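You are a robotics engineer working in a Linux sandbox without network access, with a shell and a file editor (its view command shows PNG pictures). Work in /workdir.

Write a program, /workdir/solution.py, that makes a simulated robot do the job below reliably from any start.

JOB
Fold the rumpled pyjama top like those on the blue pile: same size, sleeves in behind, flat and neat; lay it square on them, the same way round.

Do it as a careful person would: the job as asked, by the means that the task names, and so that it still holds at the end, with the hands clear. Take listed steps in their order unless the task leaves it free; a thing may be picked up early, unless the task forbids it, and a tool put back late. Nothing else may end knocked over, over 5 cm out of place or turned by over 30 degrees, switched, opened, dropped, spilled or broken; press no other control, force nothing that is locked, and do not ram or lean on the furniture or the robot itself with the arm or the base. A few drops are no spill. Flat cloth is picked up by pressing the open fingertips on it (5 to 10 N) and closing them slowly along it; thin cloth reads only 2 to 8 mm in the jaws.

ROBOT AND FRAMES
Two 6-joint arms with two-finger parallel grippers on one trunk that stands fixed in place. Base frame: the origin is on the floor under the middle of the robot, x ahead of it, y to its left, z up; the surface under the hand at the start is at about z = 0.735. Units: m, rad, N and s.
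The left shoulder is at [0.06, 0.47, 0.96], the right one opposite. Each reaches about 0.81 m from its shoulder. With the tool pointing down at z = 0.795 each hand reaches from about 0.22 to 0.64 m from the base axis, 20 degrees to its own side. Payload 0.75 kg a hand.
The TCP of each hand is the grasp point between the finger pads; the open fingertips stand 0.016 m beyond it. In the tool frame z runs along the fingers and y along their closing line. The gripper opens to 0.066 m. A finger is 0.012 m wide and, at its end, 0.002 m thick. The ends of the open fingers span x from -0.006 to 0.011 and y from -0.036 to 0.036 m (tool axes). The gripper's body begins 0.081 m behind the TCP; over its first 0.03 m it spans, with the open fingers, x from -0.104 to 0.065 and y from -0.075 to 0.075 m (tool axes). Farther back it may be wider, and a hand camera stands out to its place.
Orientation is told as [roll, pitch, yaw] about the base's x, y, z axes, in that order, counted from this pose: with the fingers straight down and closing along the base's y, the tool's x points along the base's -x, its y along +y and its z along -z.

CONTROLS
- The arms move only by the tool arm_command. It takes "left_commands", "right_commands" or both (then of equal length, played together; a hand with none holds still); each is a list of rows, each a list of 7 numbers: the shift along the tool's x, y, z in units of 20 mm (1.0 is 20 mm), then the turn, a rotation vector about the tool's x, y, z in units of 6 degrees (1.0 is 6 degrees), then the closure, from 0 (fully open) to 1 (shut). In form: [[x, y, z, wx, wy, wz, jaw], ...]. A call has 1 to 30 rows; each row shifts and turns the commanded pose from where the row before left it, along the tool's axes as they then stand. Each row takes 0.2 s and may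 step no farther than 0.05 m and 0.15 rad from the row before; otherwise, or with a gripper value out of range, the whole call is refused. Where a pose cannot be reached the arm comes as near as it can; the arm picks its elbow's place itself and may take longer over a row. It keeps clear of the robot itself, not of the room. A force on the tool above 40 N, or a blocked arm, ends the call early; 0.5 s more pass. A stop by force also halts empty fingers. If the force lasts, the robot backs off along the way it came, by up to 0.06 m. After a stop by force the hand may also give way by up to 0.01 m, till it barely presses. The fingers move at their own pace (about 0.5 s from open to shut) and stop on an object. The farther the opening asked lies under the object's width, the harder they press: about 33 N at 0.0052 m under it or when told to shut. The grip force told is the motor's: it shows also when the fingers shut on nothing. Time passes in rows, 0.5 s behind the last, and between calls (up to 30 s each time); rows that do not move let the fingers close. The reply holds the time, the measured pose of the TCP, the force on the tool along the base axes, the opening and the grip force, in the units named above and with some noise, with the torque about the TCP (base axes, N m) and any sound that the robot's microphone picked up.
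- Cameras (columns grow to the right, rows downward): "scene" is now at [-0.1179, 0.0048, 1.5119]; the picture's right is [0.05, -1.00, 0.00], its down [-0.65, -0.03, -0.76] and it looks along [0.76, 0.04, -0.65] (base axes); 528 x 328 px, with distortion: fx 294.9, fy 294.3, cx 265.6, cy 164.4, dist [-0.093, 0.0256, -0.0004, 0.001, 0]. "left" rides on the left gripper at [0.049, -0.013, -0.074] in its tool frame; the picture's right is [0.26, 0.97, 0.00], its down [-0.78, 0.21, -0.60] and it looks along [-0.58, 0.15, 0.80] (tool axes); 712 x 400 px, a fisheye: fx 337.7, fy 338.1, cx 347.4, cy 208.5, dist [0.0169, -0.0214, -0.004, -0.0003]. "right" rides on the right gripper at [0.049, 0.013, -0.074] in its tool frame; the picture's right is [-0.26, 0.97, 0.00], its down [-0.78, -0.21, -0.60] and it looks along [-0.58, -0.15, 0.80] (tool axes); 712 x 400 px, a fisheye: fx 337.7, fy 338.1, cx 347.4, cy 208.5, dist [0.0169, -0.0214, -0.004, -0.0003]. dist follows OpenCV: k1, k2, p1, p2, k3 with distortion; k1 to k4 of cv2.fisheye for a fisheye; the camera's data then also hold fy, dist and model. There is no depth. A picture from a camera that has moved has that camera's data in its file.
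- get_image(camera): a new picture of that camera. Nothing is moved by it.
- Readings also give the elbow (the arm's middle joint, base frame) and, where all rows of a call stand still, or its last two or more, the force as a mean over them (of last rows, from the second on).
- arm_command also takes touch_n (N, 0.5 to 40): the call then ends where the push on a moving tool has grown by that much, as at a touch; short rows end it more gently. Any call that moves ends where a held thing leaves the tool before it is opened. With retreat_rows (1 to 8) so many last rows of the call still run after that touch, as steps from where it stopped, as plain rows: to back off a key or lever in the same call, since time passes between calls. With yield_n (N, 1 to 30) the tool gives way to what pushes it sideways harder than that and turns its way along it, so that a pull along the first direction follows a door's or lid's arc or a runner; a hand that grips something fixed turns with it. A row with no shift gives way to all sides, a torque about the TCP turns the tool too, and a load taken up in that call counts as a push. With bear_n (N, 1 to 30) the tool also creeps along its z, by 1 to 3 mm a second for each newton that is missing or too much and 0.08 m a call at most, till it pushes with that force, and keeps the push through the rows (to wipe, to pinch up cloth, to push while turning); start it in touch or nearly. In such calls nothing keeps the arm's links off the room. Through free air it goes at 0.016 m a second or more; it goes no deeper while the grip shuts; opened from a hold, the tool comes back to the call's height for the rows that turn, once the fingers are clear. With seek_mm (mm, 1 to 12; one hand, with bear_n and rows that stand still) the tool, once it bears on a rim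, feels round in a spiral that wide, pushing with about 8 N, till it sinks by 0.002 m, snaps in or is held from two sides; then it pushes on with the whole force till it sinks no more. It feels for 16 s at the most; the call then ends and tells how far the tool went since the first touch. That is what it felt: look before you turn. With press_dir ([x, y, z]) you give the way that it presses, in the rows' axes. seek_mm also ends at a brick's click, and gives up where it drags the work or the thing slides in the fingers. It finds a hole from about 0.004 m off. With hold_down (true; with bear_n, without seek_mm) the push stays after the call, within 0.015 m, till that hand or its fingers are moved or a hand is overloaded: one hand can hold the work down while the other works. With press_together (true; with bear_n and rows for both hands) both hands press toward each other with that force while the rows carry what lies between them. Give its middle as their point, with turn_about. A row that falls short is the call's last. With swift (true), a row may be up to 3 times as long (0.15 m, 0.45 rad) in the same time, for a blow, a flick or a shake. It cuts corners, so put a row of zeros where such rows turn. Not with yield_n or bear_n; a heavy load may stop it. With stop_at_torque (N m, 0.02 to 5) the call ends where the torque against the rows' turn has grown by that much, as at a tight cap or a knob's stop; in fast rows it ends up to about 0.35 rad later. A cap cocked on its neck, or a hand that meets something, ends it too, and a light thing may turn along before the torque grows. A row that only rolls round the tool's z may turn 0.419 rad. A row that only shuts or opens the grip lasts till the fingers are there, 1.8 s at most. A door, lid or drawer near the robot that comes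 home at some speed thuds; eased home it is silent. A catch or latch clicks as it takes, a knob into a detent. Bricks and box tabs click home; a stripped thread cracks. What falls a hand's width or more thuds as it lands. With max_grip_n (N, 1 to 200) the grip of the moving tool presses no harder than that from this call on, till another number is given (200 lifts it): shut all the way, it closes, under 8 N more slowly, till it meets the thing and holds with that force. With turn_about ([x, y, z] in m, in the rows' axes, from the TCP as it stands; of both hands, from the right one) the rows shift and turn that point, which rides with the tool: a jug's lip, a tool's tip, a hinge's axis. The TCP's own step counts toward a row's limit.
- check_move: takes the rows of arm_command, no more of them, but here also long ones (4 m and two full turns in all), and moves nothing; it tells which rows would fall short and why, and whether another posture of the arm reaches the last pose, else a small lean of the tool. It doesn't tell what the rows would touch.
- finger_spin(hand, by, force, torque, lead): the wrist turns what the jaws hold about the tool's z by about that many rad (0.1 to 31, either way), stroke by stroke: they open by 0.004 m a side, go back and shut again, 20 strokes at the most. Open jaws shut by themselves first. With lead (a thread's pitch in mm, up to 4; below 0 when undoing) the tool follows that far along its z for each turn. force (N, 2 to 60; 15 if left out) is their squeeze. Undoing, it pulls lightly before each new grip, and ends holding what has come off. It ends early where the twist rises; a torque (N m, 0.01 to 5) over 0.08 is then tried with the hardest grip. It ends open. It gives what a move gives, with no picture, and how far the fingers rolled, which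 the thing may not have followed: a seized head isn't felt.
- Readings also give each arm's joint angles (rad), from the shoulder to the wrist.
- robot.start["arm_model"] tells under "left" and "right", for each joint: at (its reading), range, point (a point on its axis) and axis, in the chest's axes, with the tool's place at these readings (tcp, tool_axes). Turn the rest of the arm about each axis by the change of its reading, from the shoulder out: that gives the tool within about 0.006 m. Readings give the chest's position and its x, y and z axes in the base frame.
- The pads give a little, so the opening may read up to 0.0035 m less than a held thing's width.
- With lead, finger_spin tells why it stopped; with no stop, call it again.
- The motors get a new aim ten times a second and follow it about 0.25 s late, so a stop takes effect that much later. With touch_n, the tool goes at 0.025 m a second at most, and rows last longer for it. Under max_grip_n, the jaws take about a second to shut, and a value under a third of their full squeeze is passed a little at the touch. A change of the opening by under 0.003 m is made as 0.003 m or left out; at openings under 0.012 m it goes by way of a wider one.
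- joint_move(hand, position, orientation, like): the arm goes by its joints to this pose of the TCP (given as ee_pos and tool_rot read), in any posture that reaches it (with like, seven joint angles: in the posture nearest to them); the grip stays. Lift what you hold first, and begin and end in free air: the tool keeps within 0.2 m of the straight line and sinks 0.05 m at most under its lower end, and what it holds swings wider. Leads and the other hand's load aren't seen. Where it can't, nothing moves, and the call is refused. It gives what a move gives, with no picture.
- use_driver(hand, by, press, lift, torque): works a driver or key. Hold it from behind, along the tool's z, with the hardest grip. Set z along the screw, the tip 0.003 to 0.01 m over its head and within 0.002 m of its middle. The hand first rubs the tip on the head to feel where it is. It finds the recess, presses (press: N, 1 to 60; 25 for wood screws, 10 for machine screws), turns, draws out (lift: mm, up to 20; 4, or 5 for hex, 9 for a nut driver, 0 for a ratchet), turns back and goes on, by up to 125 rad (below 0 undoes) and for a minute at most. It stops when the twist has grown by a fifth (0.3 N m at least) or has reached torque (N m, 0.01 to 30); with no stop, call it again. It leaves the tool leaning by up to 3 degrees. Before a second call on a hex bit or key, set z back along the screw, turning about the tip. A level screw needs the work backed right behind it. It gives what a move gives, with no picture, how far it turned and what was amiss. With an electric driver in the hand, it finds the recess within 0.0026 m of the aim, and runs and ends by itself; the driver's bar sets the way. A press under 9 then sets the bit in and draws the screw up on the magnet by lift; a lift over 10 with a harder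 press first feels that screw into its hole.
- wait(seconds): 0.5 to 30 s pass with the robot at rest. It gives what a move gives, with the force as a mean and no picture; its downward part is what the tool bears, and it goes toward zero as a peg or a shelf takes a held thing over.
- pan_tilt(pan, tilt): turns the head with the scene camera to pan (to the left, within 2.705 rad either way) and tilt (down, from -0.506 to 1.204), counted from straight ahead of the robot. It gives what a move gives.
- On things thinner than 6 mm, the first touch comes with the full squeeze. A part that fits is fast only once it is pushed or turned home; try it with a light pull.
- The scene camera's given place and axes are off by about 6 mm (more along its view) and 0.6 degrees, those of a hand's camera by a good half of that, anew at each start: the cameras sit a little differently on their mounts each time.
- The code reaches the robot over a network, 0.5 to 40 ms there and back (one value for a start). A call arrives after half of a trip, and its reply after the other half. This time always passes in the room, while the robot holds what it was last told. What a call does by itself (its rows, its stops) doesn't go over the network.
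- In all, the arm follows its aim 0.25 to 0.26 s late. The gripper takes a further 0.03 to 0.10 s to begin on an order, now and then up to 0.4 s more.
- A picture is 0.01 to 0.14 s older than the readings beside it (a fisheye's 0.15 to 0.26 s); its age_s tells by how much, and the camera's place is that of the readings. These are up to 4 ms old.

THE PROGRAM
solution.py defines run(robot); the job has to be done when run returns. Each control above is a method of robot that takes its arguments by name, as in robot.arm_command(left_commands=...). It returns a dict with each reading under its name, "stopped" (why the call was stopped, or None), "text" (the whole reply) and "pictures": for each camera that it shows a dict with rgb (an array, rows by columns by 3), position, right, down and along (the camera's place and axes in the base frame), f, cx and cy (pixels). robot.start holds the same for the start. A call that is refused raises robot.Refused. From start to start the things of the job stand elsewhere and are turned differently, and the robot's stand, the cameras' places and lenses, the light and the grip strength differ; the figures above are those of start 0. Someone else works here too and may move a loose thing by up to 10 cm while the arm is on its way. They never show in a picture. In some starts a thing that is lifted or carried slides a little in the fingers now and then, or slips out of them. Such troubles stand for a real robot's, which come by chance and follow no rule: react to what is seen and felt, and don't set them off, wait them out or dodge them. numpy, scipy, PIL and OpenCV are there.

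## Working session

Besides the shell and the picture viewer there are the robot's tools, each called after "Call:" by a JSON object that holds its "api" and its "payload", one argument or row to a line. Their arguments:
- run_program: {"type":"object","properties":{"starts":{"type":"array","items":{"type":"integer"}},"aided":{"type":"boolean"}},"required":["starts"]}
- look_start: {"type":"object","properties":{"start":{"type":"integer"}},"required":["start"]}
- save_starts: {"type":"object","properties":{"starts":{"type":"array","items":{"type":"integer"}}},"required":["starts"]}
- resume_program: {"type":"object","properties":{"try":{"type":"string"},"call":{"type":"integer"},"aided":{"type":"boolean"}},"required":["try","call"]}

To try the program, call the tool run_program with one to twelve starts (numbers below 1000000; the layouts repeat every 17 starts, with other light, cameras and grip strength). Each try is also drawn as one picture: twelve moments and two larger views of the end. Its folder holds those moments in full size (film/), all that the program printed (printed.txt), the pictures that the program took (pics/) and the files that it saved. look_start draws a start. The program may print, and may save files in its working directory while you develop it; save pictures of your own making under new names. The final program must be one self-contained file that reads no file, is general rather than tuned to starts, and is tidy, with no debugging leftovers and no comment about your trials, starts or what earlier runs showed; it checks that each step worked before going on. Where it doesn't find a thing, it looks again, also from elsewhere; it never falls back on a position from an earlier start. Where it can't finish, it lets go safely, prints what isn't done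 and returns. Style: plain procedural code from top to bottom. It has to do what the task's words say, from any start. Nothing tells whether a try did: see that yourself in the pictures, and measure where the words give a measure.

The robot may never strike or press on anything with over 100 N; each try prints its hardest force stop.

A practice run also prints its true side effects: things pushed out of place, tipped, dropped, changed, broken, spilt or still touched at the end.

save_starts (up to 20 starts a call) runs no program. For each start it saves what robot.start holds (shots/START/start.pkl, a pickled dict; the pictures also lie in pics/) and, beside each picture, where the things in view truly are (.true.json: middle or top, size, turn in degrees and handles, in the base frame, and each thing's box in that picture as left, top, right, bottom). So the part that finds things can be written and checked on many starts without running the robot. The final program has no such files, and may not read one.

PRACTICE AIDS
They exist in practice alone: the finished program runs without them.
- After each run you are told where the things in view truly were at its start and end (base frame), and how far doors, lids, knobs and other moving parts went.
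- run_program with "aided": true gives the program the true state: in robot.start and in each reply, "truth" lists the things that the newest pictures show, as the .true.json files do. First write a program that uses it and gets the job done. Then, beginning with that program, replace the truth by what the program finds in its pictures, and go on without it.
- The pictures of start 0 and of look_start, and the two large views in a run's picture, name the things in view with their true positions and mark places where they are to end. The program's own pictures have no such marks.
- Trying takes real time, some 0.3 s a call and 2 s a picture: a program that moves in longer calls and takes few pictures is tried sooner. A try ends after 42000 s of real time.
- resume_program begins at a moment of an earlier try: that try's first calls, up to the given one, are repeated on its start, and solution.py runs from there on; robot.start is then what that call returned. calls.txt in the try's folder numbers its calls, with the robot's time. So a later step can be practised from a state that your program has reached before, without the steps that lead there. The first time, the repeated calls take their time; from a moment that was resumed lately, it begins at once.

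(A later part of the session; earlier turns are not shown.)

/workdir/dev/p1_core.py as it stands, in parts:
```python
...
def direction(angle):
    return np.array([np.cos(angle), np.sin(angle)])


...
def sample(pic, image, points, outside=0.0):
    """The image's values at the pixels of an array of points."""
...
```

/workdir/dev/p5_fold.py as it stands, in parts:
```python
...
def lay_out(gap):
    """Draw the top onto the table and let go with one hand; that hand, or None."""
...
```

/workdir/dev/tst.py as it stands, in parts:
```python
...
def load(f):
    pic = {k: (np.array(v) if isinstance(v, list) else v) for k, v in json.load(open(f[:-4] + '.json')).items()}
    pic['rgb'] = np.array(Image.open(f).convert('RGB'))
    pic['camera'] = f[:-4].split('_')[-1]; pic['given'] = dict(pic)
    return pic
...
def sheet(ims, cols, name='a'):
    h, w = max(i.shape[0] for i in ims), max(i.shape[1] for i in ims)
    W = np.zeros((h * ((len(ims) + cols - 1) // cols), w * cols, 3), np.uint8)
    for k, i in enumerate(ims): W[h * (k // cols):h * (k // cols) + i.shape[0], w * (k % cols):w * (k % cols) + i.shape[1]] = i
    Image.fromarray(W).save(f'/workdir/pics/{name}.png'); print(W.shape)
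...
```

```bash
cd /workdir/dev; cat two.py; for s in 86 96; do grep -E "pic \[|lift_packet|find_packet|over " /workdir/runs/047_start$s/log.txt | awk '$1>170 && $1<226' | cut -c1-220; done
```

```text
# two.py RUN:START:n,n,n RUN:START:n,n ... : like look.py over several runs
exec(open('/workdir/dev/tst.py').read())
Z = int(os.environ.get('Z', 400)); C = eval(os.environ.get('C', '(0.42,-0.03)')); half = int(os.environ.get('H', 105)); ims = []
for arg in sys.argv[1:]:
    r, s, ns = arg.split(':'); run = f'/workdir/runs/{int(r):03d}_start{s}'
    for n in ns.split(','):
        f = glob.glob(f'{run}/pics/{int(n):03d}_*.png')[0] if n != 'L' else sorted(glob.glob(f'{run}/pics/*scene.png'), key=lambda x: int(os.path.basename(x).split('_')[0]))[-1]
        k = os.path.basename(f)[:-4]
        p = load(f); im = np.clip(p['rgb'] * min(2.2, 205 / np.percentile(p['rgb'], 85)), 0, 255).astype(np.uint8)
        if 'scene' in k:
            hv = int(half * 0.62); c = project(p, np.array([*C, 0.76])); x0, y0 = int(np.clip(c[0] - half, 0, 528 - 2 * half)), int(np.clip(c[1] - hv, 0, 328 - 2 * hv))
            sc = Z / (2 * half); im = cv2.resize(im[y0:y0 + 2 * hv, x0:x0 + 2 * half], None, fx=sc, fy=sc, interpolation=cv2.INTER_CUBIC)
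        else: im = cv2.resize(np.ascontiguousarray(im[::-1, ::-1][:, 33:679]), (Z, int(Z * 0.62)), interpolation=cv2.INTER_AREA)
        cv2.putText(im, f'{r}/{s} {k}', (3, 14), 0, 0.45, (255, 0, 0)); ims.append(im)
sheet(ims, int(os.environ.get('COLS', 4)))
 178.8  1560   #111 pic ['132_scene'] [[0.362, -0.103, 0.75], [0.366, -0.164, 0.747], [0.429, -0.119, 0.756], [0.423, -0.183, 0.74]] [0.323, -0.146, 0.737] 0.28 pile
 178.8  1561 < find_packet (<(380, 581)>, -3.173) -> {centre:[ 0.435 -0.141], angle:-3.173, size:[0.223 0.175], fill:0.973}
 183.6  1568   #113 pic ['134_left'] [[0.362, -0.103, 0.75], [0.366, -0.164, 0.747], [0.429, -0.119, 0.756], [0.423, -0.183, 0.74]] [0.323, -0.146, 0.737] 0.28
 183.6  1570   #114 pic ['135_right'] [[0.362, -0.103, 0.75], [0.366, -0.164, 0.747], [0.429, -0.119, 0.756], [0.423, -0.183, 0.74]] [0.323, -0.146, 0.737] 0.28
 191.5  1737   #118 pic ['140_scene'] [[0.369, -0.109, 0.741], [0.368, -0.16, 0.754], [0.432, -0.127, 0.762], [0.422, -0.184, 0.74]] [0.353, -0.149, 0.751] 0.23 pile (0.388, 0.095, 0.766, 6.0) (0.399, 0.104, 0.745, 3.0)
 191.5  1738   #119 pic ['141_left'] [[0.369, -0.109, 0.741], [0.368, -0.16, 0.754], [0.432, -0.127, 0.762], [0.422, -0.184, 0.74]] [0.353, -0.149, 0.751] 0.23
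 191.5  1739   #120 pic ['142_right'] [[0.369, -0.109, 0.741], [0.368, -0.16, 0.754], [0.432, -0.127, 0.762], [0.422, -0.184, 0.74]] [0.353, -0.149, 0.751] 0.23
 192.8  1760   #122 pic ['144_scene'] [[0.39, -0.109, 0.798], [0.398, -0.155, 0.813], [0.448, -0.122, 0.763], [0.427, -0.182, 0.753]] [0.37, -0.147, 0.811] 0.22 pile (0.388, 0.095, 0.766, 6.0) (0.399, 0.104, 0.745, 3.0)
 194.6  1787 < lift_packet ({pic:<pic>, mask:<(380, 581)>, print:<(380, 581)>, hidden:<(380, 581)>, z:0.743}, {centre:[ 0.435 -0.141], angle:-3.173, size:[0.223 0.175], fill:0.9 -> {left:{spot:[ 0.386 -0.069], yaw:1.539,
 198.3  1852   #126 pic ['148_scene'] [[0.264, 0.125, 0.988], [0.271, 0.065, 0.995], [0.277, 0.11, 0.912], [0.261, 0.044, 0.917]] [0.254, 0.078, 0.998] 0.07 pile (0.388, 0.095, 0.766, 6.0) (0.399, 0.104, 0.745, 3.0)
 202.5  1967   #129 pic ['151_scene'] [[0.431, 0.142, 0.806], [0.442, 0.081, 0.816], [0.375, 0.123, 0.781], [0.379, 0.058, 0.806]] [0.425, 0.094, 0.815] 0.21 pile (0.393, 0.096, 0.766, 7.0) (0.404, 0.106, 0.745, 4.0)
 202.5  1967 over -0.0022309023447324113 [[0, 0, 0, 0, 0, 0, 0], [0, 0, 0, 0, 0, 0, 1], [0, 0, 0, 0, 0, 0, 0], [1, 5, 2, 0, 0, 0, 0]]
 205.9  2037   #132 pic ['154_scene'] [[0.454, 0.144, 0.793], [0.466, 0.089, 0.786], [0.375, 0.123, 0.781], [0.377, 0.057, 0.807]] [0.476, 0.1, 0.793] 0.24 pile (0.393, 0.096, 0.766, 7.0) (0.404, 0.106, 0.745, 4.0)
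 220.4  2141   #139 pic ['162_scene'] [[0.454, 0.144, 0.793], [0.466, 0.089, 0.786], [0.375, 0.123, 0.782], [0.377, 0.057, 0.806]] [0.477, 0.1, 0.791] 0.24 pile
 223.1  2143   #141 pic ['164_left'] [[0.454, 0.144, 0.793], [0.466, 0.089, 0.786], [0.375, 0.123, 0.782], [0.377, 0.057, 0.806]] [0.477, 0.1, 0.791] 0.24
 225.8  2146   #143 pic ['166_scene'] [[0.454, 0.144, 0.793], [0.466, 0.089, 0.786], [0.375, 0.123, 0.782], [0.377, 0.057, 0.806]] [0.477, 0.1, 0.791] 0.24 pile
 170.3  1576   #108 pic ['128_scene'] [[0.385, -0.137, 0.746], [0.368, -0.181, 0.742], [0.442, -0.128, 0.75], [0.411, -0.209, 0.74]] [0.339, -0.162, 0.737] 0.27 pile (0.459, 0.335, 0.766, -6.0) (0.469, 0.333, 0.745, -8.0
 170.3  1576 < find_packet (<(380, 581)>, -3.075) -> {centre:[ 0.446 -0.158], angle:-3.162, size:[0.222 0.178], fill:0.974}
 173.4  1579   #110 pic ['130_scene'] [[0.385, -0.137, 0.746], [0.368, -0.181, 0.742], [0.442, -0.128, 0.75], [0.411, -0.209, 0.74]] [0.339, -0.162, 0.737] 0.27 pile (0.459, 0.335, 0.766, -6.0) (0.469, 0.333, 0.745, -8.0
 182.0  1592   #114 pic ['134_scene'] [[0.385, -0.137, 0.746], [0.368, -0.181, 0.742], [0.442, -0.128, 0.75], [0.411, -0.209, 0.74]] [0.339, -0.162, 0.737] 0.27 pile
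 182.0  1593 < find_packet (<(380, 581)>, -3.162) -> {centre:[ 0.446 -0.158], angle:-3.162, size:[0.222 0.179], fill:0.973}
 187.0  1601   #116 pic ['136_left'] [[0.385, -0.137, 0.746], [0.368, -0.181, 0.742], [0.442, -0.128, 0.75], [0.411, -0.209, 0.74]] [0.339, -0.162, 0.737] 0.27
 187.0  1601   #117 pic ['137_right'] [[0.385, -0.137, 0.746], [0.368, -0.181, 0.742], [0.442, -0.128, 0.75], [0.411, -0.209, 0.74]] [0.339, -0.162, 0.737] 0.27
 195.4  1767   #121 pic ['142_scene'] [[0.394, -0.141, 0.757], [0.384, -0.18, 0.76], [0.454, -0.13, 0.754], [0.426, -0.207, 0.739]] [0.381, -0.166, 0.741] 0.23 pile (0.396, 0.101, 0.766, 6.0) (0.408, 0.11, 0.745, 4.0)
 195.4  1768   #122 pic ['143_left'] [[0.394, -0.141, 0.757], [0.384, -0.18, 0.76], [0.454, -0.13, 0.754], [0.426, -0.207, 0.739]] [0.381, -0.166, 0.741] 0.23
 195.4  1769   #123 pic ['144_right'] [[0.394, -0.141, 0.757], [0.384, -0.18, 0.76], [0.454, -0.13, 0.754], [0.426, -0.207, 0.739]] [0.381, -0.166, 0.741] 0.23
 196.6  1791   #125 pic ['146_scene'] [[0.419, -0.144, 0.808], [0.4, -0.173, 0.815], [0.465, -0.131, 0.761], [0.428, -0.204, 0.774]] [0.389, -0.162, 0.79] 0.21 pile (0.396, 0.101, 0.766, 6.0) (0.408, 0.11, 0.745, 4.0)
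 198.2  1823 < lift_packet ({pic:<pic>, mask:<(380, 581)>, print:<(380, 581)>, hidden:<(380, 581)>, z:0.743}, {centre:[ 0.446 -0.158], angle:-3.162, size:[0.222 0.179], fill:0.9 -> {left:{spot:[ 0.397 -0.096], yaw:1.491,
 202.1  1913   #129 pic ['150_scene'] [[0.277, 0.111, 0.991], [0.278, 0.066, 1.011], [0.296, 0.115, 0.921], [0.283, 0.035, 0.95]] [0.263, 0.079, 0.991] 0.07 pile (0.396, 0.101, 0.766, 6.0) (0.408, 0.11, 0.745, 4.0)
 206.3  2042   #132 pic ['153_scene'] [[0.45, 0.127, 0.808], [0.441, 0.079, 0.83], [0.393, 0.126, 0.782], [0.415, 0.056, 0.789]] [0.429, 0.095, 0.807] 0.22 pile (0.396, 0.101, 0.766, 6.0) (0.408, 0.11, 0.745, 4.0)
 206.3  2042 over 6.306109890702937e-05 [[0, 0, 0, 2, 0, 0, 0], [0, 0, 0, 0, 2, 3, 2], [0, 0, 0, 0, 0, 0, 0], [0, 5, 2, 0, 0, 0, 0]]
 209.8  2119   #135 pic ['156_scene'] [[0.468, 0.131, 0.784], [0.491, 0.096, 0.786], [0.393, 0.127, 0.782], [0.416, 0.054, 0.792]] [0.489, 0.106, 0.795] 0.25 pile (0.396, 0.101, 0.766, 6.0) (0.408, 0.11, 0.745, 4.0)
 223.5  2185   #141 pic ['163_scene'] [[0.468, 0.131, 0.784], [0.491, 0.096, 0.786], [0.393, 0.127, 0.782], [0.416, 0.054, 0.791]] [0.49, 0.106, 0.796] 0.25 pile
```

```bash
cd /workdir/dev; Z=480 H=80 C='(0.42,-0.02)' python3 two.py 47:86:140,141,142,144,148,151,154,162 47:96:142,143,144,146,150,153,156,163
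```

```text
(1188, 1920, 3)
```

View /workdir/pics/a.png

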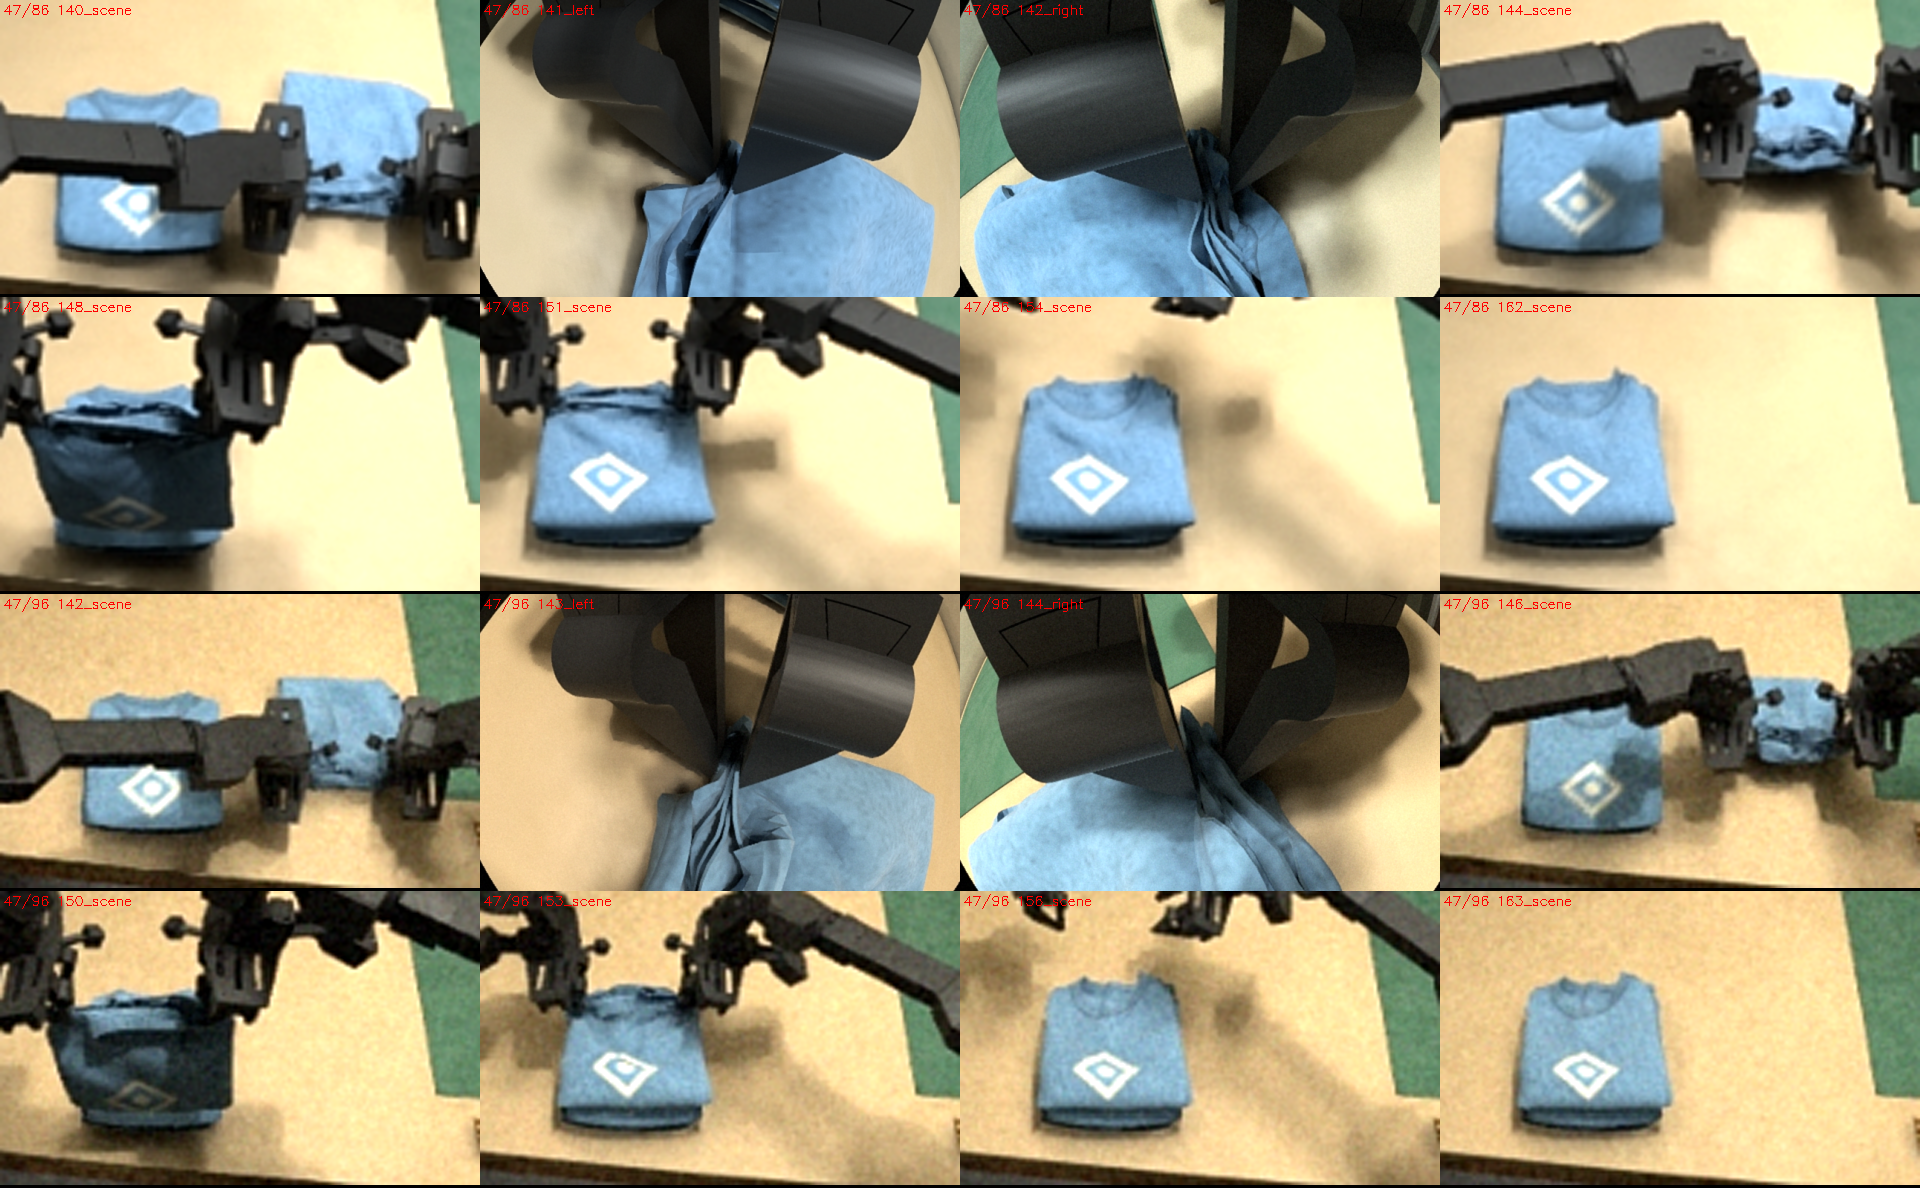

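```bash
cd /workdir/dev; cat tst.py; ls /workdir/shots | head -30; ls /workdir/shots/0 /workdir/shots/0/pics; python3 - <<'E'
import json,glob
for f in sorted(glob.glob('/workdir/shots/*/pics/*.true.json'))[:60]:
    T=json.load(open(f)); T=T if isinstance(T,list) else T.get('things',T)
    p=[t for t in T if t['name'].startswith('folded py')]
    if p and 'scene' not in f: print(f,p[0])
E
```

```text
import sys, json, glob, pickle, numpy as np, cv2
from PIL import Image
np.set_printoptions(precision=3, suppress=True, linewidth=200)
for _f in sorted(glob.glob('/workdir/dev/p[0-9]_*.py')): exec(compile(open(_f).read(), _f, 'exec'))
def load(f):
    pic = {k: (np.array(v) if isinstance(v, list) else v) for k, v in json.load(open(f[:-4] + '.json')).items()}
    pic['rgb'] = np.array(Image.open(f).convert('RGB'))
    pic['camera'] = f[:-4].split('_')[-1]; pic['given'] = dict(pic)
    return pic
def setup(start):
    st = pickle.load(open(f'/workdir/shots/{start}/start.pkl', 'rb'))
    state.update(cast={}, mount=np.zeros(6), sightings=[])
    P = {}
    for c, p in st['pictures'].items():
        P[c] = dict(p, camera=c); learn_table_colour(P[c])
    return P
def sheet(ims, cols, name='a'):
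    h, w = max(i.shape[0] for i in ims), max(i.shape[1] for i in ims)
    W = np.zeros((h * ((len(ims) + cols - 1) // cols), w * cols, 3), np.uint8)
    for k, i in enumerate(ims): W[h * (k // cols):h * (k // cols) + i.shape[0], w * (k % cols):w * (k % cols) + i.shape[1]] = i
    Image.fromarray(W).save(f'/workdir/pics/{name}.png'); print(W.shape)
def outline(img, m, col=(255, 0, 0)):
    img = np.ascontiguousarray(img).astype(np.uint8)
    cv2.drawContours(img, cv2.findContours(m.astype(np.uint8), cv2.RETR_LIST, cv2.CHAIN_APPROX_NONE)[0], -1, col, 1)
    return img
import re, os
def pics_of(run):
    """[(name, truth 5x3 or None)] from a run's log"""
    out = []
    for l in open(run + '/log.txt'):
        m = re.search(r"pic \['(\w+)'\](.*)", l)
        if m:
            nums = [float(x) for x in re.findall(r'-?\d+\.?\d*', m.group(2))]
            out.append((m.group(1), np.array(nums[:15]).reshape(5, 3) if len(nums) >= 15 else None))
    return out
def setup_run(run):
    state.update(cast={}, mount=np.zeros(6), sightings=[])
    for c in ('scene', 'left', 'right'): learn_table_colour(load(f'{run}/pics/000_{c}.png'))
COL = [(255,0,0),(255,128,0),(0,255,0),(255,255,0),(255,0,255)]
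def marked(pic, T, gain=1.0):
    im = np.clip(pic['rgb'] * gain, 0, 255).astype(np.uint8).copy()
    if T is not None:
        for k, q in enumerate(project(pic, T)): cv2.circle(im, tuple(int(v) for v in q), 2 if pic['camera'] == 'scene' else 5, COL[k], -1)
    return im
def top_view(pic, T=None, z=0.74, x=(0.2, 0.8), y=(-0.4, 0.3), cell=0.00125):
    g = np.stack(np.meshgrid(np.arange(x[1], x[0], -cell), np.arange(y[1], y[0], -cell), [z], indexing='ij'), -1)[:, :, 0]
    im = sample(pic, pic['rgb'], g); im = np.clip(im * min(2.2, 200 / np.percentile(im, 85)), 0, 255).astype(np.uint8)
    if T is not None:
        for k, q in enumerate(T): cv2.circle(im, (int((y[1] - q[1]) / cell), int((x[1] - q[0]) / cell)), 3, COL[k], -1)
    return im
def map_image(pic, z=0.738, points=None):
    im = sample(pic, pic['rgb'], map_points(z) if points is None else points)
    return np.clip(im * min(2.5, 200 / np.percentile(im, 88)), 0, 255).astype(np.uint8)
def cellxy(p): return np.round((np.asarray(p)[..., ::-1] - MAP_XY[0, 0, ::-1]) / CELL).astype(np.int32)
def draw_fit(im, fit, folded=(), col=(255, 0, 0)):
    cv2.polylines(im, [cellxy(on_top(fit, [(s * a, b) for s in (1, -1) for (a, b), _ in half_shape(s, folded)[::s]]))], True, col, 1)
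def upright(im, text=''):
    im = np.ascontiguousarray(im[::-1, ::-1][50:, 130:520])
    for k, t in enumerate(text.split('\n')): cv2.putText(im, t, (3, 13 + 14 * k), 0, 0.42, (0, 0, 0))
    return im
def shows(fit): return f"{fit['score']:.2f} s{fit['scale'].round(2)}\n" + '\n'.join(' '.join(f"{n[:3]}{fit['shows'].get((n, s), 0):.1f}" for n in ('neck', 'shoulder', 'sleeve', 'side', 'hem')) for s in (1, -1))

def run_view(run, name, z=0.738):
    state.update(pickle.load(open(run + '/state.pkl', 'rb')))
    pic = remounted(load(f'{run}/pics/{name}.png'), state['mount'])
    mask, blue = cloth_map(pic, z); hidden = pile_shadow(pic, state['pile'], z, 0.012)
    mask = largest(ndimage.binary_opening(mask & ~hidden, np.ones((3, 3))))
    return dict(pic=pic, mask=mask, print=print_map(mask, blue), hidden=hidden, z=z)
0
1
10
11
12
13
14
15
16
2
3
4
5
6
7
8
9
/workdir/shots/0:
pics
start.pkl

/workdir/shots/0/pics:
000_left.json
000_left.png
000_left.true.json
000_right.json
000_right.png
000_right.true.json
000_scene.json
000_scene.png
000_scene.true.json
/workdir/shots/0/pics/000_left.true.json {'name': 'folded pyjama top', 'centre': [0.391, 0.321, 0.766], 'size': [0.189, 0.229, 0.021], 'yaw': -93.0, 'tilt': 0, 'foot_top_z': [0.756, 0.777], 'box': [371, 25, 560, 205]}
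/workdir/shots/0/pics/000_right.true.json {'name': 'folded pyjama top', 'centre': [0.391, 0.321, 0.766], 'size': [0.189, 0.229, 0.021], 'yaw': -93.0, 'tilt': 0, 'foot_top_z': [0.756, 0.777], 'box': [563, -42, 717, 163]}
/workdir/shots/1/pics/000_left.true.json {'name': 'folded pyjama top', 'centre': [0.54, 0.405, 0.766], 'size': [0.189, 0.229, 0.021], 'yaw': -94.0, 'tilt': 0, 'foot_top_z': [0.756, 0.777], 'box': [409, 144, 596, 303]}
/workdir/shots/1/pics/000_right.true.json {'name': 'folded pyjama top', 'centre': [0.54, 0.405, 0.766], 'size': [0.189, 0.229, 0.021], 'yaw': -94.0, 'tilt': 0, 'foot_top_z': [0.756, 0.777], 'box': [664, 57, 720, 167]}
/workdir/shots/10/pics/000_left.true.json {'name': 'folded pyjama top', 'centre': [0.478, 0.344, 0.766], 'size': [0.189, 0.229, 0.021], 'yaw': -59.0, 'tilt': 0, 'foot_top_z': [0.756, 0.777], 'box': [376, 85, 546, 274]}
/workdir/shots/10/pics/000_right.true.json {'name': 'folded pyjama top', 'centre': [0.478, 0.344, 0.766], 'size': [0.189, 0.229, 0.021], 'yaw': -59.0, 'tilt': 0, 'foot_top_z': [0.756, 0.777], 'box': [606, 0, 716, 155]}
/workdir/shots/11/pics/000_left.true.json {'name': 'folded pyjama top', 'centre': [0.459, 0.335, 0.766], 'size': [0.189, 0.229, 0.021], 'yaw': -96.0, 'tilt': 0, 'foot_top_z': [0.756, 0.777], 'box': [334, 35, 557, 249]}
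/workdir/shots/11/pics/000_right.true.json {'name': 'folded pyjama top', 'centre': [0.459, 0.335, 0.766], 'size': [0.189, 0.229, 0.021], 'yaw': -96.0, 'tilt': 0, 'foot_top_z': [0.756, 0.777], 'box': [610, -22, 720, 173]}
/workdir/shots/12/pics/000_left.true.json {'name': 'folded pyjama top', 'centre': [0.488, 0.314, 0.766], 'size': [0.189, 0.229, 0.021], 'yaw': -116.0, 'tilt': 0, 'foot_top_z': [0.756, 0.777], 'box': [331, 65, 554, 277]}
/workdir/shots/12/pics/000_right.true.json {'name': 'folded pyjama top', 'centre': [0.488, 0.314, 0.766], 'size': [0.189, 0.229, 0.021], 'yaw': -116.0, 'tilt': 0, 'foot_top_z': [0.756, 0.777], 'box': [585, 63, 677, 152]}
/workdir/shots/13/pics/000_left.true.json {'name': 'folded pyjama top', 'centre': [0.583, 0.31, 0.766], 'size': [0.189, 0.229, 0.021], 'yaw': -58.0, 'tilt': 0, 'foot_top_z': [0.756, 0.777], 'box': [343, 208, 472, 326]}
/workdir/shots/13/pics/000_right.true.json {'name': 'folded pyjama top', 'centre': [0.583, 0.31, 0.766], 'size': [0.189, 0.229, 0.021], 'yaw': -58.0, 'tilt': 0, 'foot_top_z': [0.756, 0.777], 'box': [614, 99, 684, 173]}
/workdir/shots/14/pics/000_left.true.json {'name': 'folded pyjama top', 'centre': [0.562, 0.396, 0.766], 'size': [0.189, 0.229, 0.021], 'yaw': -83.0, 'tilt': 0, 'foot_top_z': [0.756, 0.777], 'box': [380, 168, 548, 301]}
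/workdir/shots/14/pics/000_right.true.json {'name': 'folded pyjama top', 'centre': [0.562, 0.396, 0.766], 'size': [0.189, 0.229, 0.021], 'yaw': -83.0, 'tilt': 0, 'foot_top_z': [0.756, 0.777], 'box': [638, 66, 721, 187]}
/workdir/shots/15/pics/000_left.true.json {'name': 'folded pyjama top', 'centre': [0.577, 0.291, 0.766], 'size': [0.189, 0.229, 0.021], 'yaw': -109.0, 'tilt': 0, 'foot_top_z': [0.756, 0.777], 'box': [272, 150, 461, 311]}
/workdir/shots/15/pics/000_right.true.json {'name': 'folded pyjama top', 'centre': [0.577, 0.291, 0.766], 'size': [0.189, 0.229, 0.021], 'yaw': -109.0, 'tilt': 0, 'foot_top_z': [0.756, 0.777], 'box': [588, 114, 661, 158]}
/workdir/shots/16/pics/000_left.true.json {'name': 'folded pyjama top', 'centre': [0.537, 0.362, 0.766], 'size': [0.189, 0.229, 0.021], 'yaw': -104.0, 'tilt': 0, 'foot_top_z': [0.756, 0.777], 'box': [328, 127, 507, 287]}
/workdir/shots/16/pics/000_right.true.json {'name': 'folded pyjama top', 'centre': [0.537, 0.362, 0.766], 'size': [0.189, 0.229, 0.021], 'yaw': -104.0, 'tilt': 0, 'foot_top_z': [0.756, 0.777], 'box': [582, 100, 687, 228]}
/workdir/shots/2/pics/000_left.true.json {'name': 'folded pyjama top', 'centre': [0.451, 0.435, 0.766], 'size': [0.189, 0.229, 0.021], 'yaw': -120.0, 'tilt': 0, 'foot_top_z': [0.756, 0.777], 'box': [408, 78, 576, 217]}
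/workdir/shots/2/pics/000_right.true.json {'name': 'folded pyjama top', 'centre': [0.451, 0.435, 0.766], 'size': [0.189, 0.229, 0.021], 'yaw': -120.0, 'tilt': 0, 'foot_top_z': [0.756, 0.777], 'box': [675, 60, 720, 163]}
/workdir/shots/3/pics/000_left.true.json {'name': 'folded pyjama top', 'centre': [0.432, 0.344, 0.766], 'size': [0.189, 0.229, 0.021], 'yaw': -86.0, 'tilt': 0, 'foot_top_z': [0.756, 0.777], 'box': [346, 98, 513, 259]}
/workdir/shots/3/pics/000_right.true.json {'name': 'folded pyjama top', 'centre': [0.432, 0.344, 0.766], 'size': [0.189, 0.229, 0.021], 'yaw': -86.0, 'tilt': 0, 'foot_top_z': [0.756, 0.777], 'box': [574, -58, 720, 161]}
/workdir/shots/4/pics/000_left.true.json {'name': 'folded pyjama top', 'centre': [0.461, 0.381, 0.766], 'size': [0.189, 0.229, 0.021], 'yaw': -104.0, 'tilt': 0, 'foot_top_z': [0.756, 0.777], 'box': [384, 53, 591, 261]}
/workdir/shots/4/pics/000_right.true.json {'name': 'folded pyjama top', 'centre': [0.461, 0.381, 0.766], 'size': [0.189, 0.229, 0.021], 'yaw': -104.0, 'tilt': 0, 'foot_top_z': [0.756, 0.777], 'box': [640, 3, 721, 184]}
/workdir/shots/5/pics/000_left.true.json {'name': 'folded pyjama top', 'centre': [0.475, 0.272, 0.766], 'size': [0.189, 0.229, 0.021], 'yaw': -67.0, 'tilt': 0, 'foot_top_z': [0.756, 0.777], 'box': [347, 84, 493, 240]}
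/workdir/shots/5/pics/000_right.true.json {'name': 'folded pyjama top', 'centre': [0.475, 0.272, 0.766], 'size': [0.189, 0.229, 0.021], 'yaw': -67.0, 'tilt': 0, 'foot_top_z': [0.756, 0.777], 'box': [553, 54, 663, 153]}
/workdir/shots/6/pics/000_left.true.json {'name': 'folded pyjama top', 'centre': [0.535, 0.391, 0.766], 'size': [0.189, 0.229, 0.021], 'yaw': -96.0, 'tilt': 0, 'foot_top_z': [0.756, 0.777], 'box': [404, 185, 577, 320]}
/workdir/shots/6/pics/000_right.true.json {'name': 'folded pyjama top', 'centre': [0.535, 0.391, 0.766], 'size': [0.189, 0.229, 0.021], 'yaw': -96.0, 'tilt': 0, 'foot_top_z': [0.756, 0.777], 'box': [656, 52, 721, 175]}
/workdir/shots/8/pics/000_left.true.json {'name': 'folded pyjama top', 'centre': [0.456, 0.407, 0.766], 'size': [0.189, 0.229, 0.021], 'yaw': -90.0, 'tilt': 0, 'foot_top_z': [0.756, 0.777], 'box': [430, 127, 585, 281]}
/workdir/shots/8/pics/000_right.true.json {'name': 'folded pyjama top', 'centre': [0.456, 0.407, 0.766], 'size': [0.189, 0.229, 0.021], 'yaw': -90.0, 'tilt': 0, 'foot_top_z': [0.756, 0.777], 'box': [625, -20, 719, 160]}
/workdir/shots/9/pics/000_left.true.json {'name': 'folded pyjama top', 'centre': [0.516, 0.431, 0.766], 'size': [0.189, 0.229, 0.021], 'yaw': -103.0, 'tilt': 0, 'foot_top_z': [0.756, 0.777], 'box': [371, 103, 541, 258]}
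/workdir/shots/9/pics/000_right.true.json {'name': 'folded pyjama top', 'centre': [0.516, 0.431, 0.766], 'size': [0.189, 0.229, 0.021], 'yaw': -103.0, 'tilt': 0, 'foot_top_z': [0.756, 0.777], 'box': [630, 3, 720, 168]}
```

```bash
cd /workdir/dev; cat > /tmp/pb.py <<'E'
exec(open('/workdir/dev/tst.py').read())
ims=[]
for s in (0,3,4,10,11,12):
    p=load(f'/workdir/shots/{s}/pics/000_left.png'); T=json.load(open(f'/workdir/shots/{s}/pics/000_left.true.json')); T=T if isinstance(T,list) else T['things']
    t=max([t for t in T if t['name'].startswith('folded py')],key=lambda t:t['centre'][2]); a=np.radians(t['yaw']+90)
    u,v=np.meshgrid(np.arange(0.15,-0.15,-0.0006),np.arange(0.14,-0.14,-0.0006),indexing='ij')
    xy=np.array(t['centre'][:2])+u[...,None]*direction(a)+v[...,None]*direction(a+np.pi/2)
    im=sample(p,p['rgb'],np.dstack([xy,np.full(u.shape,0.768)])); im=np.clip(im*min(2.2,200/np.percentile(im,85)),0,255).astype(np.uint8)
    cv2.rectangle(im,(int((0.14-0.0945)/0.0006),int((0.15-0.1145)/0.0006)),(int((0.14+0.0945)/0.0006),int((0.15+0.1145)/0.0006)),(255,0,0),1); ims.append(im)
sheet(ims,3)
E
python3 /tmp/pb.py
```

```text
(1000, 1401, 3)
```

View /workdir/pics/a.png

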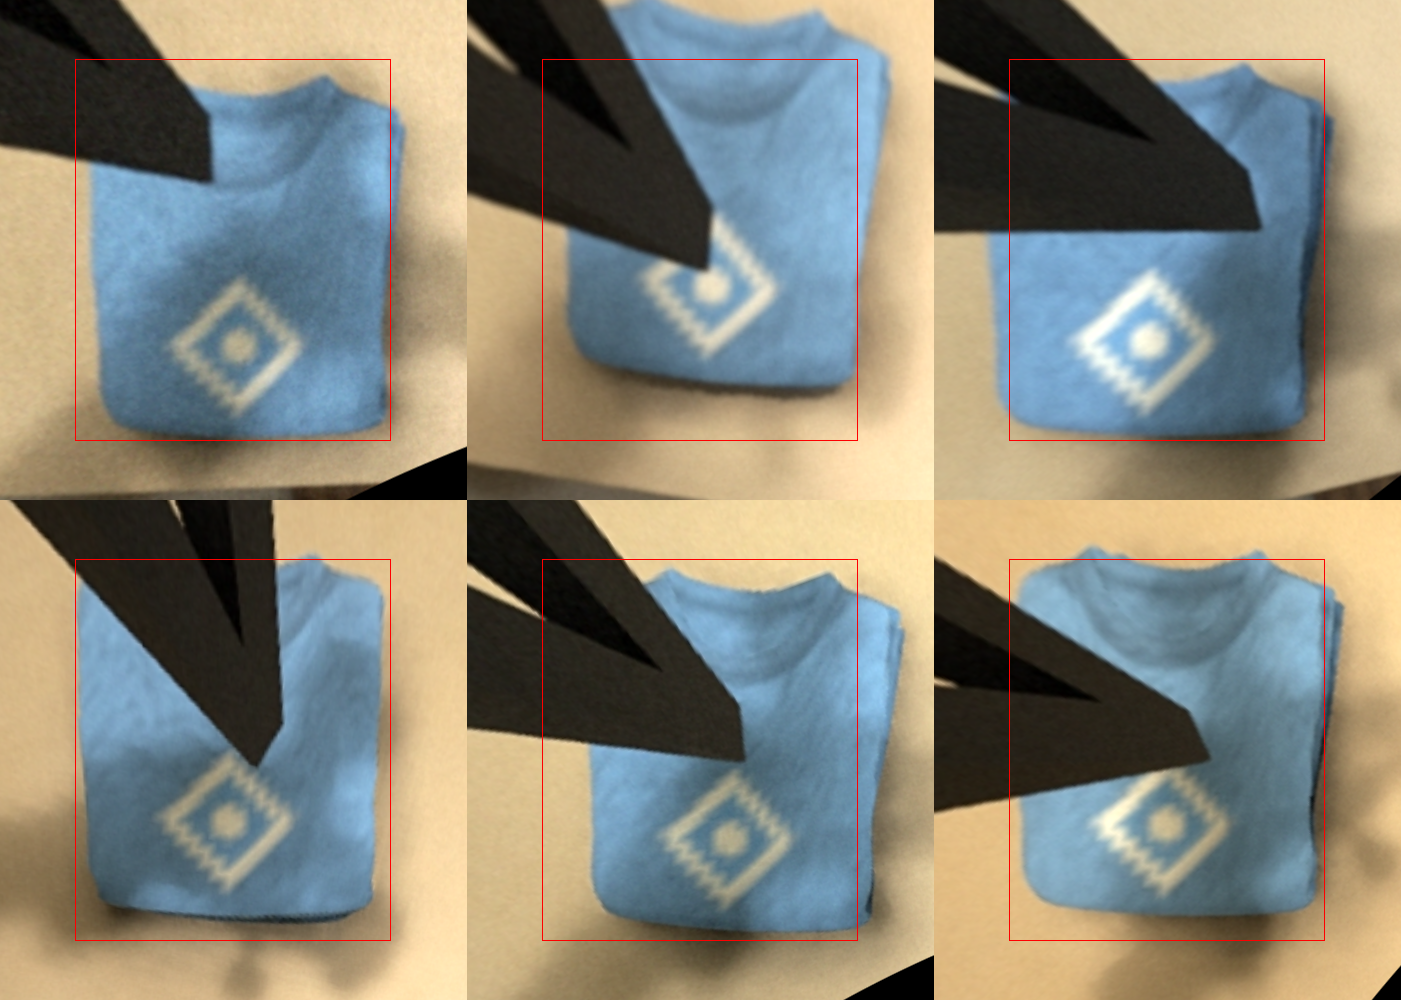

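```bash
cd /workdir/dev; cat > hm.py <<'E'
# hm.py RUN... : hem-to-nape on the table before the scoop, lack, packet size, jaws
import re,sys,glob,numpy as np
for r in sys.argv[1:]:
  for run in sorted(glob.glob(f'/workdir/runs/{int(r):03d}_start*')):
    L=open(run+'/log.txt').read().split('\n'); out=None; jaws=[]
    for l in L:
        m=re.search(r"pic \['(\w+_scene)'\](.*)",l)
        if m:
            nums=[float(x) for x in re.findall(r'-?\d+\.?\d*',m.group(2).split('pile')[0])]
            if len(nums)>=15: T=np.array(nums[:15]).reshape(5,3)
        m=re.search(r' lack (\S+)',l)
        if m: lack=float(m.group(1))
        m=re.search(r'find_packet.*centre:\[(.*?)\], angle:(\S+), size:\[(.*?)\]',l)
        if m:
            c=np.array(m.group(1).split(),float); a=float(m.group(2)); s=np.array(m.group(3).split(),float); d=np.array([np.cos(a),np.sin(a)])
            q=s[0]/2-(T[:,:2]-c)@d; jaws=[]
            out=f'{run[14:]:13s} lack {lack*1000:4.0f} L {s[0]*1000:.0f} W {s[1]*1000:.0f} nape {q[4]*1000:3.0f} hem-nape {(q[0]-q[4])*1000:3.0f} {(q[1]-q[4])*1000:3.0f}'
        if out and re.search(r'#\d+ 14 ',l): jaws+=[h+w for h,w in re.findall(r' ([lr])\[[^\]]*\] e\[[^\]]*\] F\[[^\]]*\] w(-?[\d.]+)',l) if float(w)<30]
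        if '< lift_packet' in l: print(out,*jaws,'None' if l.endswith('None') else '')
        m=re.search(r'TRUE laid.*corners (.*) neck (.*) hem (\[.*?\]) (\[.*?\])',l)
        if m and out:
            C,n,h1,h2=map(eval,m.groups()); print('        pile: fold-nape',n[0]-(C[0][0]+C[1][0])//2,'hem-nape',n[0]-h1[0],n[0]-h2[0], 'fold',(C[0][0]+C[1][0])//2)
E
python3 hm.py 44 45 46 47
```

```text
044_start69   lack   -0 L 219 W 178 nape   5 hem-nape  23  20 l8.1 
        pile: fold-nape 198 hem-nape 2 0 fold -120
044_start72   lack   11 L 221 W 190 nape   3 hem-nape  42  22 l8.3 r4.5 r4.2 None
044_start72   lack   11 L 214 W 190 nape   0 hem-nape  32  18 l8.0 None
044_start72   lack   11 L 212 W 190 nape   1 hem-nape  28  17 l7.4 r4.5 r4.2 None
044_start72   lack   11 L 212 W 191 nape   2 hem-nape  27  17 l8.3 r4.2 r4.2 None
        pile: fold-nape -11 hem-nape -29 -15 fold -91
044_start74   lack    5 L 225 W 174 nape  -2 hem-nape  41  32 l7.7 r6.5 
        pile: fold-nape 144 hem-nape 21 29 fold -49
044_start76   lack   16 L 230 W 172 nape   4 hem-nape  42  24 l7.9 
        pile: fold-nape 194 hem-nape 8 8 fold -109
044_start78   lack    0 L 223 W 168 nape   1 hem-nape  27  33 l7.1 r7.5 
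        pile: fold-nape 201 hem-nape 6 23 fold -119
044_start79   lack   19 L 227 W 173 nape   0 hem-nape  39  31 l7.3 r7.7 
        pile: fold-nape 201 hem-nape 29 21 fold -127
045_start81   lack    1 L 227 W 169 nape   6 hem-nape  20  27 l6.8 r8.6 
        pile: fold-nape 195 hem-nape -3 4 fold -110
045_start82   lack   -4 L 213 W 177 nape   3 hem-nape  25  16 l7.3 r8.6 
        pile: fold-nape 176 hem-nape -8 -10 fold -99
045_start83   lack    7 L 233 W 169 nape  -0 hem-nape  58  38 l4.3 r6.5 l4.6 None
045_start83   lack    7 L 218 W 168 nape  -3 hem-nape  46  26 l4.9 r8.1 
        pile: fold-nape 187 hem-nape 43 21 fold -91
045_start84   lack  -16 L 219 W 180 nape  -3 hem-nape  29  19 l7.8 r7.4 
        pile: fold-nape 182 hem-nape -3 4 fold -92
046_start85   lack   16 L 233 W 178 nape   6 hem-nape  36  43 l8.5 r7.5 
        pile: fold-nape 210 hem-nape 20 36 fold -124
046_start87   lack    4 L 229 W 179 nape   1 hem-nape  43  37 l8.9 r8.5 
        pile: fold-nape 199 hem-nape 33 21 fold -120
046_start89   lack   -6 L 215 W 181 nape  10 hem-nape  44  19 l4.6 r12.3 l4.6 None
        pile: fold-nape -13 hem-nape -72 -8 fold -35
        pile: fold-nape 38 hem-nape -120 -64 fold -208
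047_start106  lack    9 L 220 W 188 nape  -3 hem-nape  34  27 l7.3 r8.8 
        pile: fold-nape 190 hem-nape 3 6 fold -96
047_start86   lack   19 L 223 W 175 nape  -0 hem-nape  38  44 l5.9 r8.1 
        pile: fold-nape 191 hem-nape 18 12 fold -107
047_start94   lack    2 L 233 W 169 nape   0 hem-nape  48  33 l7.6 r8.8 
        pile: fold-nape 194 hem-nape 19 6 fold -100
047_start96   lack    3 L 222 W 179 nape   4 hem-nape  45  29 l7.0 r8.1 
        pile: fold-nape 191 hem-nape 19 0 fold -97
```

```bash
cd /workdir/dev; cat > sp.py <<'E'
# sp.py RUN... : spreading summary
import re,sys,glob
for r in sys.argv[1:]:
  for run in sorted(glob.glob(f'/workdir/runs/{int(r):03d}_start*')):
    out=[]
    for l in open(run+'/log.txt'):
        m=re.search(r'< take_lowest \((\w).*-> (\S+)',l)
        if m: out.append({'l':'R','r':'L'}[m.group(1)]+m.group(2)[1:4])
        m=re.search(r' hanging (\S+) (\S+)',l)
        if m: out.append('h%.0f/%.0f'%(100*float(m.group(1)),100*float(m.group(2))))
        m=re.search(r'< lay_out.*-> (\w)',l)
        if m: out.append('lay-'+m.group(1))
        m=re.search(r' fit (\S+)',l)
        if m: out.append('['+m.group(1)[1:]+']')
        m=re.search(r'< (spread|turn_over|fold_side|fold_hem_over|lay_on_pile) .*-> (\w)',l)
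        if m: out.append(m.group(1).upper()[:7]+('' if m.group(2)=='T' else '=F')+('@'+l.split()[0][:-2]))
        if '< pick_heap' in l: out.append('\n      pick' if out else '')
    print(run[14:],*out)
E
python3 sp.py 40 41 42 43 44 45 46 47 | sed -E 's/TURN_OV/T/g; s/FOLD_SI/S/g; s/FOLD_HE/H/g; s/LAY_ON_/P/g'
```

```text
040_start36  R.25 L.40 h33/20 h33/20 lay-r [.49] SPREAD@73 [.70] T@95 [.86] S@116 [.80] H@139 P@193 
      pick L.18 R.38 h28/20 h28/18 lay-r [.27] h27/26 lay-l [.31] h30/29 lay-l [.25] h36/29 lay-r [.37] SPREAD@370 [.76] T@393 [.95] T@416 [.91] S@436 [.82] H@460 P@532
040_start38  R.25 L.42 h31/18 h32/20 lay-r SPREAD=F@69 
      pick R.28 L.44 h33/22 h34/23 lay-r SPREAD=F@134 
      pick R.16 L.45 h24/14 R.42 h25/10 L.43 h25/10 R.42 h27/13 L.43 h30/19 h32/20 lay-r SPREAD=F@283
040_start39  R.24 L.43 h31/20 h33/23 lay-r [.47] SPREAD@81 [.65] T@104 [.83] S@125 [.70] H=F@147 [.64] T@171 [.73] T@194 [.80] T@217 [.74] T@241 [.58] T@264 [.69] T@287 [.69] T@311
040_start41  R.22 L.43 h30/18 h31/23 lay-r [.55] SPREAD@78 [.74] T@102 [.81] S@128 [.75] H=F@135 [.75] H=F@139 [.75] H=F@143 
      pick R.28 L.37 h25/0 R.40 h24/4 L.46 h27/14 R.42 h34/19 h36/20 lay-r [.21] h32/31 lay-l SPREAD=F@333
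040_start43  R.26 L.42 h33/26 h35/26 lay-r [.55] SPREAD@76 [.65] T@100 [.85] S@126 [.84] H@149 P@205
040_start46  R.27 L.43 h32/22 h33/23 lay-r [.49] SPREAD@76 [.64] T@99 [.83] S@119 [.99] H@142 P@239 
      pick L.17 R.42 h36/26 h36/28 lay-r [.34] h28/14 lay-r [.23] h33/27 lay-r [.38] SPREAD@398 [.37]
041_start51  R.24 L.42 h36/27 h35/26 lay-r [.45] SPREAD@83 [.68] T@107 [.94] S@128 [.89] H@152 P@209
041_start54  R.27 L.44 h33/25 h36/24 lay-r [.46] SPREAD@74 [.77] S@96 [.97] H@119 P@184 
      pick L.12 R.44 h37/24 h39/24 lay-r [.43] SPREAD@295 [.72] T@324 [.82] T@350 [.74] T@374 [.77] T@398 [.76]
041_start55  R.24 L.41 h21/0 R.43 h32/24 h34/26 lay-r [.34] h28/17 lay-r [.31] h35/29 lay-r [.40] h25/16 lay-r [.22] SPREAD=F@169 
      pick R.36 L.38 h15/0 R.42 h31/30 h31/31 lay-l [.33] h36/25 lay-r [.51] SPREAD@312 [.61] T@335 [.77] T@359 [.92] S@386 [.86] H@422 P@479
041_start56  R.23 L.41 h33/23 h34/24 lay-r [.41] SPREAD@91 [.72] T@114 [.86] S@136 [.83] H@162 P@219
041_start58  R.21 L.45 h36/24 h36/24 lay-r [.55] SPREAD@93 [.70] T@115 [.49] 
      pick R.22 L.45 h27/3 R.38 h17/0 L.40 h8/0 R.39 h11/0 L.42 h22/0 SPREAD=F@279 
      pick R.15 L.39 h25/4 R.39 h27/4 L.39 h26/2 R.39 h19/0 L.39 h20/0 SPREAD=F@418
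041_start63  R.28 L.42 h35/24 h37/23 lay-r [.45] SPREAD@91 [.74] T@115 [.85] S@143 [.94] H@166 P@225
042_start63 P@227
043_start63 P@251
044_start69  R.25 L.40 h33/24 h32/24 lay-r [.45] SPREAD@80 [.68] T@105 [.97] S@126 [.94] H@149 P@218
044_start72  R.23 L.42 h27/16 h29/19 lay-r [.38] SPREAD@77 [.65] T@101 [.96] S@124 [.83] H@156
044_start74  R.23 L.39 h32/21 h33/23 lay-r [.55] SPREAD@76 [.75] T@100 [.95] S@123 [.95] H@146 P@213
044_start76  R.22 L.44 h32/23 h35/22 lay-r [.47] SPREAD@75 [.69] T@99 [.94] S@120 [.97] H@144 P@209
044_start78  R.27 L.41 h31/21 h31/22 lay-r [.42] SPREAD@87 [.81] T@112 [.98] S@139 [.88] H@163 P@223
044_start79  R.23 L.40 h32/21 h32/23 lay-r [.42] SPREAD@89 [.72] T@113 [.95] S@135 [.91] H@161 P@221
045_start70  R.25 L.40 h33/22 h32/20 lay-r [.40] h37/38 lay-l [.38] h36/27 lay-r [.24] h36/37 lay-l [.47] SPREAD=F@142 
      pick R.23 L.39 h27/17 h25/14 lay-r [.35] h37/39 lay-l [.31] h38/27 lay-r [.31] h35/36 lay-l [.29] SPREAD=F@285
045_start75  R.22 L.45 h27/24 h35/24 lay-r [.47] SPREAD@76 [.82] T@99 [.91] S@121 [.73] 
      pick R.41 L.42 h32/23 h33/24 lay-r [.40] SPREAD@223 [.66] T@246 [.93] S@268 [.76]
045_start81  R.22 Lone SPREAD=F@89 
      pick R.32 L.41 h31/31 h31/31 lay-l [.26] h36/25 lay-r [.55] SPREAD@193 [.67] T@217 [.91] T@242 [.91] S@264 [.95] H@289 P@348
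045_start82  R.26 L.41 h39/28 h39/27 lay-r [.63] SPREAD@88 [.84] T@117 [.96] S@139 [.96] H@162 P@222
045_start83  R.25 L.43 h29/19 h30/21 lay-r [.44] SPREAD@88 [.65] T@111 [.92] S@134 [.97] H@158 P@244
045_start84  R.23 L.43 h27/14 h29/18 lay-r [.42] SPREAD@74 [.65] T@99 [.82] S@125 [.91] H@150 P@209
046_start85  R.26 L.42 h35/25 h35/25 lay-r [.45] SPREAD@75 [.71] T@99 [.95] S@120 [.90] H@144 P@201
046_start87  R.25 L.40 h34/19 h33/23 lay-r [.44] SPREAD@84 [.71] T@108 [.91] S@130 [.97] H@156 P@215
046_start89  R.27 L.44 h33/24 h35/24 lay-r [.43] SPREAD@90 [.66] T@112 [.88] S@135 [.95] H@159
046_start90  R.22 L.45 h32/24 h33/23 lay-r [.43] SPREAD@84 [.76] T@107 [.93] S@134 [.97] 
      pick R.22 L.42 h41/16 h41/17 lay-r [.22] h38/19 lay-r [.20] h29/13 lay-r [.21] h26/26 lay-l [.24] SPREAD=F@290
046_start92  R.22 L.44 h36/25 h37/23 lay-r [.53] SPREAD@86 [.77] T@115 [.87] S@136 [.72] H@161 
      pick R.37 L.38 h27/4 R.39 h26/5 L.39 h23/4 R.39 h24/3 L.38 h20/0 SPREAD=F@322
046_start97  R.26 L.40 h33/31 h33/32 lay-l [.25] h32/16 lay-r [.18] [.18] SPREAD=F@98 
      pick R.29 L.45 h34/24 h35/25 lay-r [.31] h26/13 lay-r [.22] h33/27 lay-r [.26] h23/10 lay-r [.14] SPREAD=F@239
047_start106  R.24 L.43 h29/17 h32/21 lay-r [.36] SPREAD@76 [.71] T@100 [.90] S@122 [.91] H@147 P@206 
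      pick R.24 L.30 R.34 L.33 SPREAD=F@343
047_start109  R.22 L.44 h33/24 h35/23 lay-r [.48] SPREAD@82 [.81] T@104 [.48] 
      pick R.17 L.41 h29/4 R.38 h31/7 L.42 h33/8 SPREAD=F@214
047_start86  R.26 L.43 h36/26 h37/24 lay-r [.40] SPREAD@77 [.86] T@102 [.89] S@124 [.95] H@148 P@205 
      pick L.18 R.35 L.35 R.42 h37/27 h37/29 lay-r [.40] SPREAD@369 [.69]
047_start88  R.28 L.42 h33/24 h35/24 lay-r [.42] SPREAD@81 [.77] T@105 [.95] S@127 [.93] 
      pick R.30 L.37 h29/5 R.44 h35/25 h36/26 lay-r [.33] h26/27 lay-r [.25] h34/29 lay-r [.38] [.37] SPREAD=F@280
047_start94  R.25 L.42 h34/24 h36/25 lay-r [.46] SPREAD@77 [.76] T@101 [.92] S@123 [.96] H@147 P@205 
      pick L.16 R.39 h32/18 h31/22 lay-r [.20] h24/15 lay-r [.20] h30/15 lay-r [.20] [.21] SPREAD=F@370
047_start96  R.25 L.42 h35/25 h35/25 lay-r [.42] SPREAD@79 [.72] T@106 [.94] S@128 [.91] H@152 P@209 
      pick L.16 R.31 L.35 R.37 h26/9 h26/11 lay-r [.19] h31/16 lay-r [.17] h38/16 lay-r [.17] [.17] SPREAD=F@400
```

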